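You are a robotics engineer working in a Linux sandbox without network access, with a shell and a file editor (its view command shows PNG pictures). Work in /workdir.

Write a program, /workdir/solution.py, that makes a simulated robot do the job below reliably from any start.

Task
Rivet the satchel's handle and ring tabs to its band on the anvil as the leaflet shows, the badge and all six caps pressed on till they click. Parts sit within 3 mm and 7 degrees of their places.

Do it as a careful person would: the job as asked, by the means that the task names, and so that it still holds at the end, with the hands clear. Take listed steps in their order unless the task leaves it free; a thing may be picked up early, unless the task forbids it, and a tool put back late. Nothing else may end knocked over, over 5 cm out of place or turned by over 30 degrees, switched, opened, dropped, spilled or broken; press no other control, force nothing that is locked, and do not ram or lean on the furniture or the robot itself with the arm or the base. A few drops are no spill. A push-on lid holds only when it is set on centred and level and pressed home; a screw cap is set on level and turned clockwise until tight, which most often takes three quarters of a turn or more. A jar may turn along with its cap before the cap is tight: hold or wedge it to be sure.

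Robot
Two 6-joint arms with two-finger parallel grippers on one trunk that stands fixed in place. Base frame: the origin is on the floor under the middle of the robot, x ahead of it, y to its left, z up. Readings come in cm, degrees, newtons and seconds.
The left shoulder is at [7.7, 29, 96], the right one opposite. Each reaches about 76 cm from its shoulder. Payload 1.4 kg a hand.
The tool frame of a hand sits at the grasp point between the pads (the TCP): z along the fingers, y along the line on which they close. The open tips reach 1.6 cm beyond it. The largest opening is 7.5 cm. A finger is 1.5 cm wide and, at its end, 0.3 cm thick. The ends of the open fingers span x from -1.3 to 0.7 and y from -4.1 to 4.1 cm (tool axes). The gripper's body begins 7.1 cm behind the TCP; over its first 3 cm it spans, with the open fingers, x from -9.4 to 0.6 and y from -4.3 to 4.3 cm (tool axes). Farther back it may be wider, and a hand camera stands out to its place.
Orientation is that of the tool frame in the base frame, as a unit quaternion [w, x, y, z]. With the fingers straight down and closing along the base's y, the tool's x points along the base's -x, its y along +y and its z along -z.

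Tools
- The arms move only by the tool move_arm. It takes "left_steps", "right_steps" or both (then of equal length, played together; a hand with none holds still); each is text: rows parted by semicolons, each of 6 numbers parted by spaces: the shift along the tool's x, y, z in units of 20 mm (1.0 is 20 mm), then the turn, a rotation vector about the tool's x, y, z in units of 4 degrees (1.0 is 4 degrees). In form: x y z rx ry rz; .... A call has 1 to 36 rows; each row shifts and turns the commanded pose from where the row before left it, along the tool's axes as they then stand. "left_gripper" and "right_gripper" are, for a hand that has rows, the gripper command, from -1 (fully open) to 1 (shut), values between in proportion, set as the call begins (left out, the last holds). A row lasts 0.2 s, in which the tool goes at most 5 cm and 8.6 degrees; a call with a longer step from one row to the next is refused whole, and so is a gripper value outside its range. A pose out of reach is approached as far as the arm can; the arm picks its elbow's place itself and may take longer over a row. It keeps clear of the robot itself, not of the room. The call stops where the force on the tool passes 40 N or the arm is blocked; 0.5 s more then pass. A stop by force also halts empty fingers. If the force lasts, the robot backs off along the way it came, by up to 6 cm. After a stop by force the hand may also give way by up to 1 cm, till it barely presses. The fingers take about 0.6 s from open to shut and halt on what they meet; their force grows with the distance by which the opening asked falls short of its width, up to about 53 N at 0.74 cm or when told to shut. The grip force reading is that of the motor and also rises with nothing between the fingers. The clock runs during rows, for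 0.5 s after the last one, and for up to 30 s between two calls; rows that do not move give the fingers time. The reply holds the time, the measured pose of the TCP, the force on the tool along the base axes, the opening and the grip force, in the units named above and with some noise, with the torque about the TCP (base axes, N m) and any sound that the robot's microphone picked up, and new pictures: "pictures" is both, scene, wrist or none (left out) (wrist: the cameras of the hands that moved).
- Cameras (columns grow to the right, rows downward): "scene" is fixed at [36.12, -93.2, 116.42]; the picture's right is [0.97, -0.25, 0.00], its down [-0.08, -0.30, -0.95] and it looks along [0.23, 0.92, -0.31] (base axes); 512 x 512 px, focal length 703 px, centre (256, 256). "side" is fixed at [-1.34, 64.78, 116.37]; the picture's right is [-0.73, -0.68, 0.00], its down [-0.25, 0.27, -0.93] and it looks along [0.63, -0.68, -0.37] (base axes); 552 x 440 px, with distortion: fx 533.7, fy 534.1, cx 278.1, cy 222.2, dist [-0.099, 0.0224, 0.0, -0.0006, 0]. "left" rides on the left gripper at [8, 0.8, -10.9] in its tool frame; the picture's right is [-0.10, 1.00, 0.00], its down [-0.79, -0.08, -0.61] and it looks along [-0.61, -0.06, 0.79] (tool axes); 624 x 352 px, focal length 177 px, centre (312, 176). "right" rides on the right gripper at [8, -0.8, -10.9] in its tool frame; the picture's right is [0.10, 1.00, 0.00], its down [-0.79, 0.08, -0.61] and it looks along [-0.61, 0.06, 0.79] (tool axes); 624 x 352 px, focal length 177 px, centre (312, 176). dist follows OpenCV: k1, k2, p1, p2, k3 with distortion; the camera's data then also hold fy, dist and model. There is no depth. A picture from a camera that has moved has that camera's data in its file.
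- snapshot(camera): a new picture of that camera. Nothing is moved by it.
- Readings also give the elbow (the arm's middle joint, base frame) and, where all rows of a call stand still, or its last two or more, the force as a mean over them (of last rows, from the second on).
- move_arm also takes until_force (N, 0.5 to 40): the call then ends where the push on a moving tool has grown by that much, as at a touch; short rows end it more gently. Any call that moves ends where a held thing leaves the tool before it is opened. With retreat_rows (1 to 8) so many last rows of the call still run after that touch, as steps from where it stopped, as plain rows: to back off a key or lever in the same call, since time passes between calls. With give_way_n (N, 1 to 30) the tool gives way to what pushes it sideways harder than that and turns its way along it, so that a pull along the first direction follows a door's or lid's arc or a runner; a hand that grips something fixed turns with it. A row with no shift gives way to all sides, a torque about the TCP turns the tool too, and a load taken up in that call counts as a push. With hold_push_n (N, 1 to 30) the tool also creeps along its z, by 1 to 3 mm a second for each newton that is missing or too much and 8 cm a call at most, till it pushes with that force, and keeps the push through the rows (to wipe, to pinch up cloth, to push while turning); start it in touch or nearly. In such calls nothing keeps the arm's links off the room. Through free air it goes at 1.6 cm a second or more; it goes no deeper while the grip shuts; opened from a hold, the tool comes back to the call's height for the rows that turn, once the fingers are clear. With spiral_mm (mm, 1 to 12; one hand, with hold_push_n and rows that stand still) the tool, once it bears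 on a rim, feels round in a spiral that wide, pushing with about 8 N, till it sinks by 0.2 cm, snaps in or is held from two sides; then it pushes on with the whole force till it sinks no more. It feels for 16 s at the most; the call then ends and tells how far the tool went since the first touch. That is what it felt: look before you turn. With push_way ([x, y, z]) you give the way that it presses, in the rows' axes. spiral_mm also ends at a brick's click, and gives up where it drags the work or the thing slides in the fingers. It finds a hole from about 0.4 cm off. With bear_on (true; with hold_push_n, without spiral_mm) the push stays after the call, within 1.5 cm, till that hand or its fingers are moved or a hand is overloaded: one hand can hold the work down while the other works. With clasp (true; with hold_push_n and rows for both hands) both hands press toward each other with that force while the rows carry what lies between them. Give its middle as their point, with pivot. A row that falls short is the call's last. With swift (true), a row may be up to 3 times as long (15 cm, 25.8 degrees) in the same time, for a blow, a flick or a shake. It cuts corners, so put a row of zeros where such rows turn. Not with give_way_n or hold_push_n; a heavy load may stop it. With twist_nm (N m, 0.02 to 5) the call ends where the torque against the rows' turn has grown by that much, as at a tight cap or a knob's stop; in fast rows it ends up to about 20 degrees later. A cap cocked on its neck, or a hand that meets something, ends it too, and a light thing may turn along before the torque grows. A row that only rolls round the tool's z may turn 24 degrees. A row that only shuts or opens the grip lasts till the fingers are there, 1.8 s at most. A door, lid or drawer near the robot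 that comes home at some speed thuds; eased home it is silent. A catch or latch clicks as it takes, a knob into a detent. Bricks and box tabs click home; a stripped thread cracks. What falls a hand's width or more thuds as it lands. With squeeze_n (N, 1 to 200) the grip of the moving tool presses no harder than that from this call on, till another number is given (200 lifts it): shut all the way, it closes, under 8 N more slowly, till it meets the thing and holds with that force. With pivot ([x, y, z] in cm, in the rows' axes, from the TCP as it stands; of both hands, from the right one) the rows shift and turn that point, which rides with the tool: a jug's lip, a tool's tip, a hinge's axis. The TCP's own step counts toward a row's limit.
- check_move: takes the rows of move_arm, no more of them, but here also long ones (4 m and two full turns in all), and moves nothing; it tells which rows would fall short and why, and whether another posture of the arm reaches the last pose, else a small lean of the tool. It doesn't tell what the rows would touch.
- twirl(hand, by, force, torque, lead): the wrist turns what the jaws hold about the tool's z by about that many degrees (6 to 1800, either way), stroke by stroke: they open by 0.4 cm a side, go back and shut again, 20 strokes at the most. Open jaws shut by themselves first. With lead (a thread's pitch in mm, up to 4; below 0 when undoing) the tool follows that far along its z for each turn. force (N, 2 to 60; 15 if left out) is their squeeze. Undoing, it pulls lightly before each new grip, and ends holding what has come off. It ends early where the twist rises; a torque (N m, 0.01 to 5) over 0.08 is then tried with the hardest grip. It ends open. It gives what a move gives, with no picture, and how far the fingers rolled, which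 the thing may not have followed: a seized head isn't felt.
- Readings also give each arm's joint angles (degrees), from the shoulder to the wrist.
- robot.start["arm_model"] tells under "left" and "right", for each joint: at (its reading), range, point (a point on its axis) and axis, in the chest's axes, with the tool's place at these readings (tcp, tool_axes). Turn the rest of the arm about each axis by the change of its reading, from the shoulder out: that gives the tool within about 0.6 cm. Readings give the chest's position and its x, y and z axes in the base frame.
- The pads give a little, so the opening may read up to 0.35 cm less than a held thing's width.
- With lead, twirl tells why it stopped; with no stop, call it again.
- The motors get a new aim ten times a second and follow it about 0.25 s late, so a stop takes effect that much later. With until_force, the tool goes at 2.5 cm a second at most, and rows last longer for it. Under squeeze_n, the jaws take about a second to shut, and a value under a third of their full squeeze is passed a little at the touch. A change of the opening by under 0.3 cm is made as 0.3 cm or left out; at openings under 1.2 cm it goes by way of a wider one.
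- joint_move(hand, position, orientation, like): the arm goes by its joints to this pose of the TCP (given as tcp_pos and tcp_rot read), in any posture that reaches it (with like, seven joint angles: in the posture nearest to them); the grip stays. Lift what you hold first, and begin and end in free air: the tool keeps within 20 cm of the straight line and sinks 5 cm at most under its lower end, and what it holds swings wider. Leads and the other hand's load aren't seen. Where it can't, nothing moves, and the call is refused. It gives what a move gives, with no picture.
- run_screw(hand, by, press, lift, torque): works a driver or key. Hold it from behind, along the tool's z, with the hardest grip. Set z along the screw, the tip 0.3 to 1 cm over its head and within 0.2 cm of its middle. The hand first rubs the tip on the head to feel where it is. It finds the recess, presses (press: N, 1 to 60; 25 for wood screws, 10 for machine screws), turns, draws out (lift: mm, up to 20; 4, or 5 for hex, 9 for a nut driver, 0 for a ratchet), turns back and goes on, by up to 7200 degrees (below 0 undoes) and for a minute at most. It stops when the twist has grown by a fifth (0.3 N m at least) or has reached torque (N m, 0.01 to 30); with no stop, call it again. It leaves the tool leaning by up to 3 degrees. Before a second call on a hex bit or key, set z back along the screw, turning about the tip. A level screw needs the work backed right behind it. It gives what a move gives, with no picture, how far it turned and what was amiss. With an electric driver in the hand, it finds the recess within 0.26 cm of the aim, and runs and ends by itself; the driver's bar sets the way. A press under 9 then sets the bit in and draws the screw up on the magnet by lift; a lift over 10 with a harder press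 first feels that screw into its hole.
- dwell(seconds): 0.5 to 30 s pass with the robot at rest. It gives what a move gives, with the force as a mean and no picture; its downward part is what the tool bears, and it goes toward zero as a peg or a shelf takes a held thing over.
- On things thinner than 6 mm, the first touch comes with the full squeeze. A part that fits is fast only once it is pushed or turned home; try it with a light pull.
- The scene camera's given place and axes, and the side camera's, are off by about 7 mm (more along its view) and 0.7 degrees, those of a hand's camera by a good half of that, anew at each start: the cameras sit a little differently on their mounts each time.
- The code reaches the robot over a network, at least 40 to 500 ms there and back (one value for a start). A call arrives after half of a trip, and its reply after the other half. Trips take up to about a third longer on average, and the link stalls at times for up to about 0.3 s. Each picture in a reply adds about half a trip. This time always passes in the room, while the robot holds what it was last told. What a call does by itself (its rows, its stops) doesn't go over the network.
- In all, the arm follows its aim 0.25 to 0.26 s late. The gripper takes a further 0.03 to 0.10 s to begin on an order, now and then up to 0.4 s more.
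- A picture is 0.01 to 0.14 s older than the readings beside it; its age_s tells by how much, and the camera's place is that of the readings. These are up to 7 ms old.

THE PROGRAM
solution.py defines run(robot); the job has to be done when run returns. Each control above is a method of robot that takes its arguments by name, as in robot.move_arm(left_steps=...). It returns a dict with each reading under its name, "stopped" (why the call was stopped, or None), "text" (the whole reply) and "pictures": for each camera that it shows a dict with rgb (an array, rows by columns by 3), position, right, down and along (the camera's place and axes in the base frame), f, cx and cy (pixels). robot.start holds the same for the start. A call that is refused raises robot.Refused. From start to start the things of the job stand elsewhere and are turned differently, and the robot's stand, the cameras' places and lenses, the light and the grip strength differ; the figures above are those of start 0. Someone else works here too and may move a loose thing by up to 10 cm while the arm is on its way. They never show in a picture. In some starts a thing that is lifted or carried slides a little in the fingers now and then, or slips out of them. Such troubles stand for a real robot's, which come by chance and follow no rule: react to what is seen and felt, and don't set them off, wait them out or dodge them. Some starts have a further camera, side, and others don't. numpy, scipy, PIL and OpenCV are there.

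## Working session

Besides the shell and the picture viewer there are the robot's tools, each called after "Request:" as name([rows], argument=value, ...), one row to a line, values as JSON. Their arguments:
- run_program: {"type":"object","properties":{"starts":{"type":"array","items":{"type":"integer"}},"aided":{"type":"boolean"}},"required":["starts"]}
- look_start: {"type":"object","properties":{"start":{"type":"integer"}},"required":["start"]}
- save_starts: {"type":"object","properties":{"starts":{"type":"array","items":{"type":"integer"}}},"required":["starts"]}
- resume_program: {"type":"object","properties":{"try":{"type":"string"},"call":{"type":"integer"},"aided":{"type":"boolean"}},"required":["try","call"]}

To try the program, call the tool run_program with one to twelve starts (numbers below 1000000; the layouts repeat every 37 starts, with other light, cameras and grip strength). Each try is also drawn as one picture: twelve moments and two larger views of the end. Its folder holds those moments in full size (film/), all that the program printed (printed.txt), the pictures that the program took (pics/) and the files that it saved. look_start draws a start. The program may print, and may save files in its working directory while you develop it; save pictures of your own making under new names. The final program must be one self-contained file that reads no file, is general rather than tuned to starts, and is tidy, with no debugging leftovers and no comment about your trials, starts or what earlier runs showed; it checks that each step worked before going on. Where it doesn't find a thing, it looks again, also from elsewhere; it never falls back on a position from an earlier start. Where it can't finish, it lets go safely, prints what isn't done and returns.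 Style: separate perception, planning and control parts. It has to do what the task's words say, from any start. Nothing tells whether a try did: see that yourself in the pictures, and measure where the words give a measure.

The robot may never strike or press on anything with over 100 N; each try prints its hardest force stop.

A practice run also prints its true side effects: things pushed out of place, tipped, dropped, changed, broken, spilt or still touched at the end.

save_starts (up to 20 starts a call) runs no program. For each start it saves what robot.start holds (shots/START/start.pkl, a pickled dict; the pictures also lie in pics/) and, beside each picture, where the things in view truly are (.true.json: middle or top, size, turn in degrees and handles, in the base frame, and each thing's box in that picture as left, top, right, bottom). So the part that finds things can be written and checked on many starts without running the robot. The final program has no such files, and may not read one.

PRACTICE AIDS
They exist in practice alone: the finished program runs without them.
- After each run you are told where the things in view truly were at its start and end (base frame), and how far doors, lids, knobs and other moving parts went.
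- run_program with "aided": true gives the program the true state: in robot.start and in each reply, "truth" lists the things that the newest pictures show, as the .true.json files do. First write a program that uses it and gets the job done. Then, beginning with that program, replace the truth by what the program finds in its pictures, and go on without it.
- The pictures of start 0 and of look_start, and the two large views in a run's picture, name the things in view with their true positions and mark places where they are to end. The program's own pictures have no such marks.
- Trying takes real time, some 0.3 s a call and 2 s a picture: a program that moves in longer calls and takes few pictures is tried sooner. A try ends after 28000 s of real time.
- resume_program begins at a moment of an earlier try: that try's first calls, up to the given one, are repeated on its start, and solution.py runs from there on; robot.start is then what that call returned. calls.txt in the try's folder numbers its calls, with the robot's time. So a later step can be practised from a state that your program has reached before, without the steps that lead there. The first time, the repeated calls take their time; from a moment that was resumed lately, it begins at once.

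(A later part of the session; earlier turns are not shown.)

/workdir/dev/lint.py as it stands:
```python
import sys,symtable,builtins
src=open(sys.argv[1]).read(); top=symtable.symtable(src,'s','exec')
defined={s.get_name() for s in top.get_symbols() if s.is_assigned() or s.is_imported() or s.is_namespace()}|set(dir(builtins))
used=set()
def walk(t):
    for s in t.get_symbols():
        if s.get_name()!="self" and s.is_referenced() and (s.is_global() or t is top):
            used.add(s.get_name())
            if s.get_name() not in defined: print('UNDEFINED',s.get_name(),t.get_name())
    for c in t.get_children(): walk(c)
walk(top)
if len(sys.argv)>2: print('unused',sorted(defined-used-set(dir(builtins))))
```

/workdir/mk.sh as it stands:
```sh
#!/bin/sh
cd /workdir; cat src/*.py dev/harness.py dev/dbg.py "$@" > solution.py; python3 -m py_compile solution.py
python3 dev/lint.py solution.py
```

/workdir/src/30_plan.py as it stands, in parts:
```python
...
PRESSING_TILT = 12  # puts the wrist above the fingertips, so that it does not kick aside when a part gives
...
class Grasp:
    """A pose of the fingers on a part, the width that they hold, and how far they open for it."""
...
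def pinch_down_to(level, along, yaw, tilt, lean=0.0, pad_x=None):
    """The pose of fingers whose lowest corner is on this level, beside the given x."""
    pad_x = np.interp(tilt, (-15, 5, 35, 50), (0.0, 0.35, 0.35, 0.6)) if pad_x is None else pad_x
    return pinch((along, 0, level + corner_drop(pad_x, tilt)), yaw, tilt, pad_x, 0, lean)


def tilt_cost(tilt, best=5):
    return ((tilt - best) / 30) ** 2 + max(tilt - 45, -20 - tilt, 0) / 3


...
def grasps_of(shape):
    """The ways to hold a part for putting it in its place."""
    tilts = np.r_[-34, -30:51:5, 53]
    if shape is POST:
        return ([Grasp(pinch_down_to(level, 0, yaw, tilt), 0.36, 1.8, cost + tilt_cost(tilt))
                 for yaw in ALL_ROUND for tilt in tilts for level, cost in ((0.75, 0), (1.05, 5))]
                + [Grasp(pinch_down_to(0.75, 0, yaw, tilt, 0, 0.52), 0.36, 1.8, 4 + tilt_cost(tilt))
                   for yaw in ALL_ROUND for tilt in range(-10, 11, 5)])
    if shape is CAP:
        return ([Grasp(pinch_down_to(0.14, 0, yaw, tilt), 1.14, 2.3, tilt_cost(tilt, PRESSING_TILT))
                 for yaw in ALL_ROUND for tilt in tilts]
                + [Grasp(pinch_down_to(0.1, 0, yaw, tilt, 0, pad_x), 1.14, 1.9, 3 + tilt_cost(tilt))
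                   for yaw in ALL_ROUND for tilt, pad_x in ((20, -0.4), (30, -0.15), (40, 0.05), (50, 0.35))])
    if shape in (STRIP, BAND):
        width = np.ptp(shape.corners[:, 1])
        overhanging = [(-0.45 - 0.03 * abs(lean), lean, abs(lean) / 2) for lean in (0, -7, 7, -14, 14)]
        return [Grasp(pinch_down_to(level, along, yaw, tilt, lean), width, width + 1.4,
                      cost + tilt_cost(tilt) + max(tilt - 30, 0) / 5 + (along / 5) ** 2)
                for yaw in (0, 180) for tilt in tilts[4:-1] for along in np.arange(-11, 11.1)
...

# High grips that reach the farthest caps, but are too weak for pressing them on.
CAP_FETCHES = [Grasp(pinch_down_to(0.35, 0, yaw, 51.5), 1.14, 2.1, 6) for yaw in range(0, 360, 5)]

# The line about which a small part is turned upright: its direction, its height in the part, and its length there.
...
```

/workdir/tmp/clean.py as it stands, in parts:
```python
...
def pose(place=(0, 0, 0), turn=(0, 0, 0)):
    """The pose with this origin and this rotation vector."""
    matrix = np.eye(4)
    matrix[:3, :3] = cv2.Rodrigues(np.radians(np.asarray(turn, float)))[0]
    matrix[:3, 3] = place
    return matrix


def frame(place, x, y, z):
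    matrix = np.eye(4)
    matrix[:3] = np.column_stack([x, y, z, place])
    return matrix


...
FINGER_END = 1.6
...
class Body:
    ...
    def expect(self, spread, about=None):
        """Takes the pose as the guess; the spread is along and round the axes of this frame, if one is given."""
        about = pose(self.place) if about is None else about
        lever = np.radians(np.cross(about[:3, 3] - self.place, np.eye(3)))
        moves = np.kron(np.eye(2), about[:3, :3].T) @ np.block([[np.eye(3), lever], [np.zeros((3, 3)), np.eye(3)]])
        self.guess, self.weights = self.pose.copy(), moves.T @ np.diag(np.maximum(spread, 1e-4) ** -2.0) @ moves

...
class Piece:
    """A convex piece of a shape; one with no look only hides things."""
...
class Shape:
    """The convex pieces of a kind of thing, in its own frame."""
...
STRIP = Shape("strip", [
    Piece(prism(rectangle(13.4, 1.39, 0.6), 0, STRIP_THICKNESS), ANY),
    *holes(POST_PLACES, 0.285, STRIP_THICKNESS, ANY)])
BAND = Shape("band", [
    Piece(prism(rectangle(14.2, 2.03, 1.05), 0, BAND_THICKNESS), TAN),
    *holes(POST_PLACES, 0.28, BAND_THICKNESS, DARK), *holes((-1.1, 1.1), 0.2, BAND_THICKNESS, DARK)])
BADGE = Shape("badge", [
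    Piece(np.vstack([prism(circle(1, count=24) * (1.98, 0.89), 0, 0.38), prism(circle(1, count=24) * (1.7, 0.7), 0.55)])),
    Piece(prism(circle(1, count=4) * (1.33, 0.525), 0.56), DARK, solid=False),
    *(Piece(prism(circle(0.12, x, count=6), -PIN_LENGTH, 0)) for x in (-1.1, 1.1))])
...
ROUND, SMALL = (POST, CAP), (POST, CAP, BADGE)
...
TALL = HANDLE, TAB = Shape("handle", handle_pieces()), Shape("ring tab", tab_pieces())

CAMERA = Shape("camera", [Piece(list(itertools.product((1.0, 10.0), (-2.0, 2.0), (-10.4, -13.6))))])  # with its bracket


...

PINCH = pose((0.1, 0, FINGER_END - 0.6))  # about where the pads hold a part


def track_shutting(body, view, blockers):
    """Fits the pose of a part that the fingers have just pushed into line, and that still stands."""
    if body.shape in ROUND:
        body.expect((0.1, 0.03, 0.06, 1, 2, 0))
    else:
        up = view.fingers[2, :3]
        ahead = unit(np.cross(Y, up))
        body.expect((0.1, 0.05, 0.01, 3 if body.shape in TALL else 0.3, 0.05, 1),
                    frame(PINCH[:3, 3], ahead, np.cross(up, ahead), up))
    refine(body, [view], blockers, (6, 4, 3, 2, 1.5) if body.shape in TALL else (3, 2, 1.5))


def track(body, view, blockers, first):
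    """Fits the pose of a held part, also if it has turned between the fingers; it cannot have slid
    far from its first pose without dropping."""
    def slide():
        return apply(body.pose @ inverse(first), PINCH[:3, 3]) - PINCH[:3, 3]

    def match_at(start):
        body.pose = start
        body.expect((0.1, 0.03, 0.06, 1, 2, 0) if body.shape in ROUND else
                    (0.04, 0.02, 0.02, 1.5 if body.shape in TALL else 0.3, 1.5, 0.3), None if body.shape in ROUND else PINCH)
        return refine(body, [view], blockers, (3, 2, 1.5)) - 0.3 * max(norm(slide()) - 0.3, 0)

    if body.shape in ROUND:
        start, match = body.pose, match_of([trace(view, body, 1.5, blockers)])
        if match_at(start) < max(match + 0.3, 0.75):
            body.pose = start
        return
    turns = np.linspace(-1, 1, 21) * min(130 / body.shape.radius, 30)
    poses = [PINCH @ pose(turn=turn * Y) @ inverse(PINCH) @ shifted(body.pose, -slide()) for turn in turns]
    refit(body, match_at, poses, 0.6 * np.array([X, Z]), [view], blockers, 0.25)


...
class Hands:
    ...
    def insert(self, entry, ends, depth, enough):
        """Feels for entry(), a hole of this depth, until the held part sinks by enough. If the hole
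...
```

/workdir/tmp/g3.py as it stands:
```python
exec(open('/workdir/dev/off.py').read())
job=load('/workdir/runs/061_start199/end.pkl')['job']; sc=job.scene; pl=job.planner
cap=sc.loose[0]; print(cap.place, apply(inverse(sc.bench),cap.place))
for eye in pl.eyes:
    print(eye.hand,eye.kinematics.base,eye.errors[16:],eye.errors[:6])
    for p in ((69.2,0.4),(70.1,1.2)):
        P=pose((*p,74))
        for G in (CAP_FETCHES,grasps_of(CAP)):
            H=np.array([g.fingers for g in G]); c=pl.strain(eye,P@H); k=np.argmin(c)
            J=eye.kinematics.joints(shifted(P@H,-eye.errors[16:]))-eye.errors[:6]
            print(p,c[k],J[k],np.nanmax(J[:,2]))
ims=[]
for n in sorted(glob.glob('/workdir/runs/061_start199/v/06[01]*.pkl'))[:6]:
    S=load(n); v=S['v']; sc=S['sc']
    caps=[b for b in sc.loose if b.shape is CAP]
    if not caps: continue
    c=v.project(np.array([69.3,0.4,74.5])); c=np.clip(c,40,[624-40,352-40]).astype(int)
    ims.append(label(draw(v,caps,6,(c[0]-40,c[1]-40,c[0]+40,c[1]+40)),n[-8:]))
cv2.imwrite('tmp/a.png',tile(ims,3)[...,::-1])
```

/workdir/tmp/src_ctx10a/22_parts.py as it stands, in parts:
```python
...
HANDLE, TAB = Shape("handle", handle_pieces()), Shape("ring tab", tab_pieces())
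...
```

View /workdir/tmp/a.png

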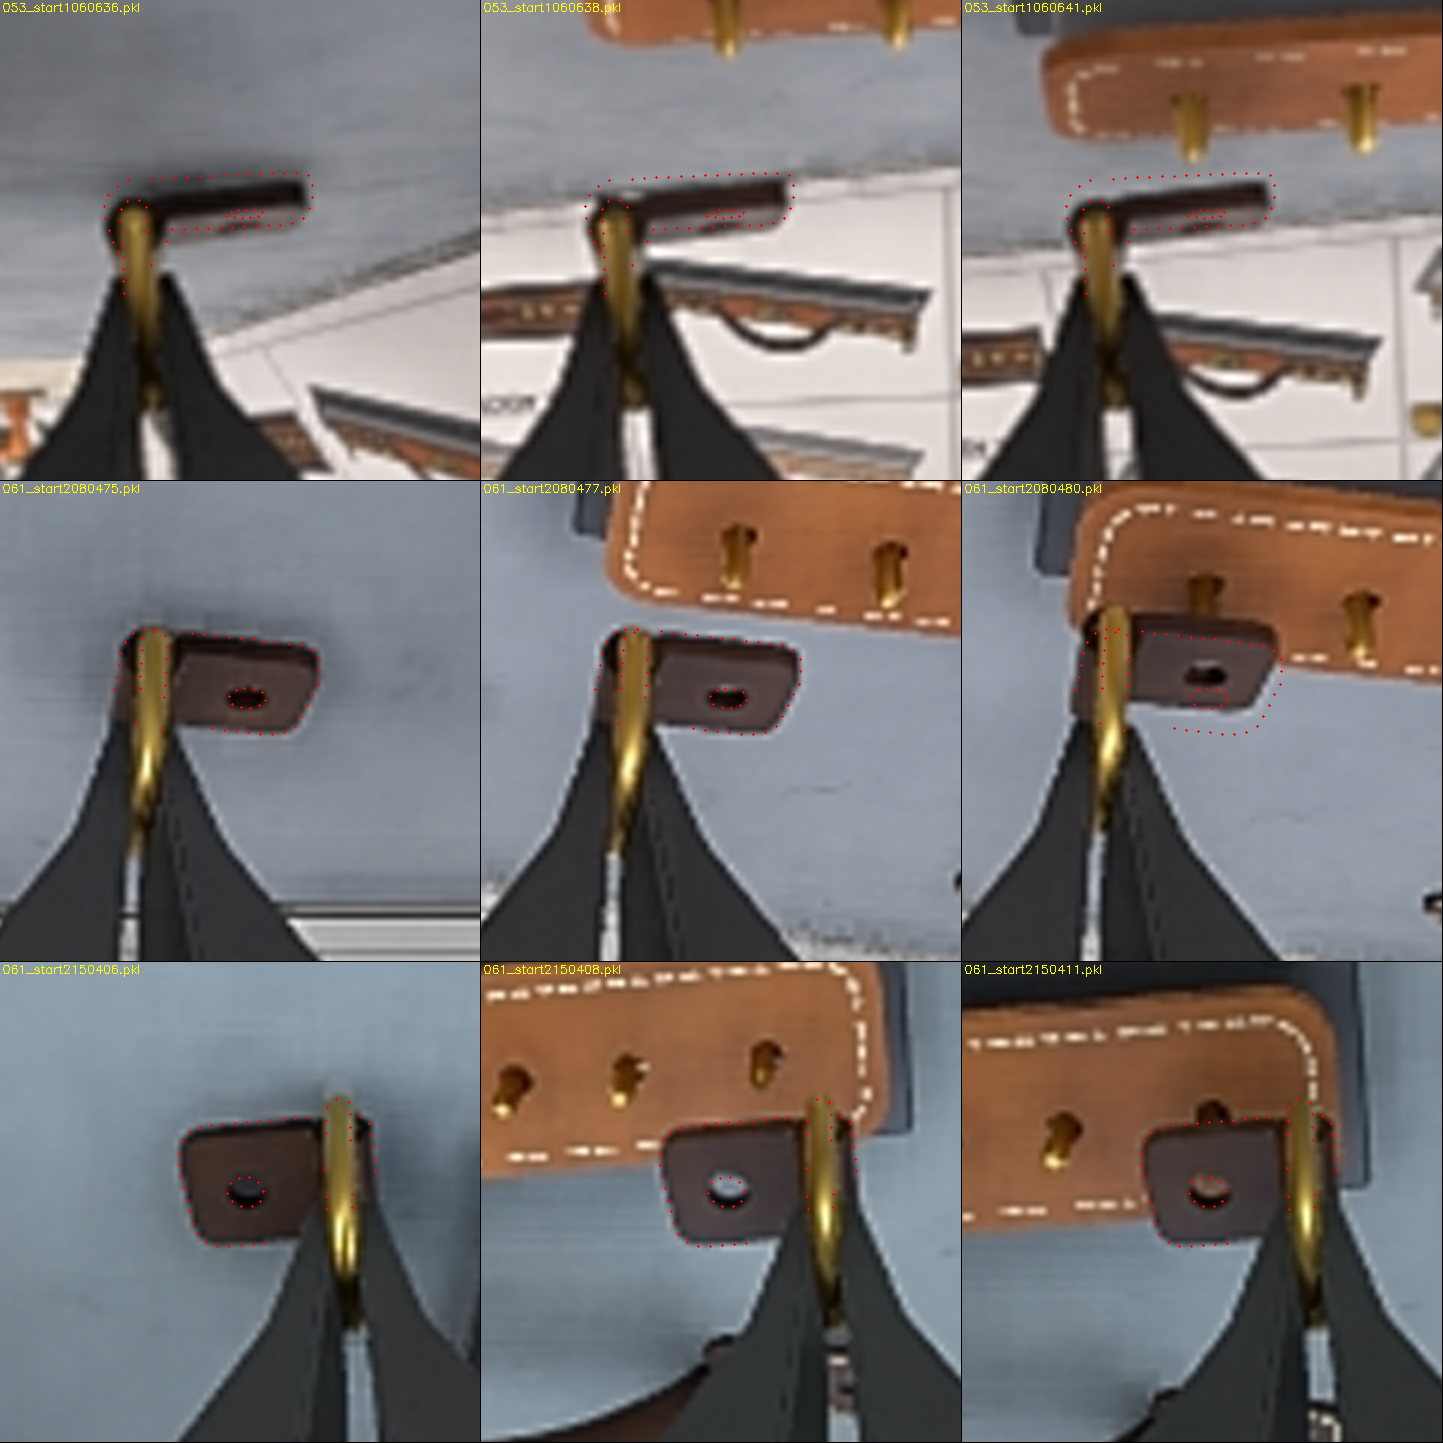

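```bash
cd /workdir && cp -r src tmp/src_061 && cat > tmp/e1.py <<'E'
import sys; sys.path.insert(0,'/workdir/dev'); from sub import sub
sub('23','''PINCH = pose((0.1, 0, FINGER_END - 0.6))  # about where the pads hold a part
''','''PINCH = pose((0.1, 0, FINGER_END - 0.6))  # about where the pads hold a part

# How far a held part is expected to move from one picture to the next. A ring tab hardly turns,
# and it is often seen almost edge on, when it would look the same if it had.
PLAYS = {**dict.fromkeys(ROUND, (0.1, 0.03, 0.06, 1, 2, 0)),
         **dict.fromkeys((STRIP, BAND, BADGE), (0.04, 0.02, 0.02, 0.3, 1.5, 0.3)),
         HANDLE: (0.04, 0.02, 0.02, 1.5, 1.5, 0.3), TAB: (0.04, 0.02, 0.03, 0.9, 0.45, 0.3)}
''')
sub('23','''        body.expect((0.1, 0.03, 0.06, 1, 2, 0))
    else:''','''        body.expect(PLAYS[body.shape])
    else:''')
sub('23','''        body.expect((0.1, 0.03, 0.06, 1, 2, 0) if body.shape in ROUND else
                    (0.04, 0.02, 0.02, 1.5 if body.shape in TALL else 0.3, 1.5, 0.3), None if body.shape in ROUND else PINCH)
''','''        body.expect(PLAYS[body.shape], None if body.shape in ROUND else PINCH)
''')
sub('23','''    turns = np.linspace(-1, 1, 21) * min(130 / body.shape.radius, 30)
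''','''    turns = [0] if body.shape is TAB else np.linspace(-1, 1, 21) * min(130 / body.shape.radius, 30)
''')
sub('22','''CAMERA = Shape("camera", [Piece(list(itertools.product((1.0, 10.0), (-2.0, 2.0), (-10.4, -13.6))))])  # with its bracket
''','''# The hand's camera with its bracket, in the tool frame.
CAMERA = Shape("camera", [Piece([(x, y, z) for y in (-2, 2) for x, z in (
    (1, -10.4), (8.9, -10.2), (10.4, -12.1), (8.5, -13.6), (1, -13.6))])])
''')
sub('30','''        return ([Grasp(pinch_down_to(0.14, 0, yaw, tilt), 1.14, 2.3, tilt_cost(tilt, PRESSING_TILT))
                 for yaw in ALL_ROUND for tilt in tilts]''','''        return ([Grasp(pinch_down_to(0.14, 0, yaw, tilt), 1.14, 2.3, tilt_cost(tilt, PRESSING_TILT))
                 for yaw in ALL_ROUND for tilt in tilts[:-1]]''')
sub('30','''# High grips that reach the farthest caps, but are too weak for pressing them on.
CAP_FETCHES = [Grasp(pinch_down_to(0.35, 0, yaw, 51.5), 1.14, 2.1, 6) for yaw in range(0, 360, 5)]
''','''# Flat grips that reach the farthest caps. The tips go a little past a cap's middle, so that it is not squeezed outwards.
CAP_FETCHES = [Grasp(pinch_down_to(0.12, 0, yaw, 53, 0, 0.9), 1.14, 2.1, 4) for yaw in range(0, 360, 5)]
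''')
E
python3 tmp/e1.py; ./mk.sh; python3 tmp/g3.py; cat tmp/f5.py; cat tmp/audit.py | head -40
```

```text
[70.12  1.2  73.95] [18.15 -7.74 -0.05]
right [  5.99 -30.02  96.02] [ 0.53 -0.22  0.25] [-0.22 -0.31  0.45  2.49  0.04  0.95]
(69.2, 0.4) 3.4511023913974146 [26.47 81.94 36.61  5.84 90.97 -0.2 ] 36.60812682169153
(69.2, 0.4) 11.297422603517415 [25.54 85.62 26.98 14.87 86.38 -3.96] 42.73042466532525
(70.1, 1.2) inf [ 31.27  92.69  13.31  22.71 114.29  18.97] 13.308551610672545
(70.1, 1.2) inf [ 22.32  92.26  13.31 103.81  77.82  17.65] 29.89536573146522
left [ 5.99 29.98 96.02] [-0.55  0.23  0.04] [-0.12 -0.79  0.47 -0.44 -0.54  0.14]
(69.2, 0.4) 7.32004400748216 [25.18 86.02 28.66 13.08 90.59 -0.1 ] 28.658429140837836
(69.2, 0.4) inf [ 21.13  92.62  13.29 107.04  78.97  17.53] 36.58233095814806
(70.1, 1.2) inf [ 28.68  93.04  13.29  25.06 112.98  18.  ] 13.287165380438879
(70.1, 1.2) inf [ 20.4   92.61  13.29 107.18  79.36  16.89] 29.98585902590482
exec(open('/workdir/dev/off.py').read())
import time
slots=[s for st in leaflet_steps() for s in st]
def goals(sc,sh): return [g for s in slots if s.shape is sh for g in s.goals(sc)]
S=load('/workdir/runs/060_start169/survey.pkl'); sc=S['sc']; P=Planner(sc,list({v.eye:0 for v in S['V']}))
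fin=[Body(s.shape,s.goals(sc)[0]) for s in slots if s.shape in (BAND,*TALL)]
h=next(b for b in sc.loose if b.shape is HANDLE); t0=time.time()
print(P.needs_moving(h,fin), P.beside_posts(Body(STRIP,np.eye(4)),sc.on_anvil()), -2.5*sc.anvil.pose[:3,1])
for t in itertools.islice(P.stopovers(h,goals(sc,HANDLE)),4): print(plan_text(h,t),heading(t.goal[:3,0]),clearance(HANDLE,t.goal,sc.standing(h)))
print(time.time()-t0)
for b in sc.loose:
    if b.shape in (CAP,TAB) and b.place[0]>62:
        t=next(P.deliveries(b,goals(sc,b.shape)),None); s=next(P.stopovers(b,goals(sc,b.shape)),None); print(t and plan_text(b,t),'|',s and plan_text(b,s))
job=load('/workdir/runs/060_start162/end.pkl')['job']; sc=job.scene; P=job.planner; P.mishaps=[]
b=Body(CAP,pose((69.3,0.3,74))); sc.loose=[b]
g=[s for s in job.slots if not s.done][0].goals(sc)
for t in itertools.islice(P.deliveries(b,g),2): print('direct',plan_text(b,t),t.crowding)
for t in itertools.islice(P.stopovers(b,g),0,40,8): print(plan_text(b,t),t.eye.joints_for(t.start@t.grasp.fingers))
S=load('/workdir/runs/060_start159/survey.pkl'); sc=S['sc']; V=S['V']; P=Planner(sc,list({v.eye:0 for v in V}))
for v in V: v.balance()
dprint=print
t0=time.time(); find_missing_parts(sc,Plan(V,sc.bench,[sc.anvil])); print(time.time()-t0)
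for b in sc.loose:
    if b.shape is TAB:
        t=next(P.deliveries(b,goals(sc,b.shape)),None); s=next(P.stopovers(b,goals(sc,b.shape)),None); print(b.place,heading(b.pose[:3,0]),t and plan_text(b,t),'|',s and plan_text(b,s))
exec(open('/workdir/dev/off.py').read())
import re,os
res=collections.defaultdict(list)
for d in sorted(glob.glob('/workdir/runs/0[3-9]*_start*')):
    k=int(d.split('start')[1]); f=d+'/dev.txt'
    if os.path.exists(f):
        t=open(f).read(); n=len(re.findall('STEP DONE',t)); res[k%37].append('%s:%s'%(d[-12:].split('_')[0][-3:] if 0 else d.split('/')[-1][:3], 'ok' if n>=14 and 'Not done' not in t else 'x%d'%n))
anv={}
for d in sorted(glob.glob('/workdir/runs/*_start*/dev.txt')):
    m=re.search(r'ANVIL \[\s*([-\d.]+)\s+([-\d.]+).*?\] ([-\d.]+)',open(d).read())
    if m: anv[int(d.split('start')[1].split('/')[0])%37]=[float(x) for x in m.groups()]
for k in range(37):
    T=truth(k); names=collections.Counter(t['name'] for t in T)
    a=[t for t in T if 'anvil' in t['name']]
    A=anv.get(k)
    if a: A=[*a[0]['centre'][:2],a[0]['yaw']]
    s='%2d '%k
    far=sorted(((min(np.hypot(t['centre'][0]-6,t['centre'][1]-y) for y in(-30,30)),t['name'].split()[-1],t['centre'][:2]) for t in T if any(n in t['name'] for n in('rivet','tab','handle'))),reverse=True)[:2]
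    s+=' '.join('%s %.0f %s'%(n,r,c) for r,n,c in far)
    if A:
        F=inverse(pose((A[0]+0.4,A[1],74),A[2]*Z))
        h=[t for t in T if 'handle' in t['name']]
        if h:
            h=h[0]; P=apply(F@pose(h['centre'],h['yaw']*Z),np.outer(np.linspace(-10.6,10.6,43),X))
            s+=' | handle gap %.1f'%norm(np.maximum(abs(P[:,:2])-[14,0],0)).min()
        s+=' anvil %s'%np.round(A)
    print(s,'|',' '.join(res[k]))
print()
rows=[]
for k in range(37):
    if k in anv:
        A=anv[k]; F=inverse(pose((A[0]+0.4,A[1],74),(A[2]-90)*Z))
        for t in truth(k):
            if any(n in t['name'] for n in('rivet post','rivet cap','tab','handle')): rows.append((*apply(F,t['centre']).round(1),k,t['name']))
for nm in ('rivet','tab','handle'):
    R=[r for r in rows if nm in r[4]]
    for ax in (0,1):
        R.sort(key=lambda r:r[ax]); print(nm,'xy'[ax],[(float(r[ax]),r[3]) for r in R[:4]+R[-6:]])
print([(r[3],float(r[2])) for r in rows if 'tab' in r[4] and abs(r[2]-1.5)>0.15],[(r[3],float(r[2])) for r in rows if 'handle' in r[4] and abs(r[2]-2.7)>0.15])
```

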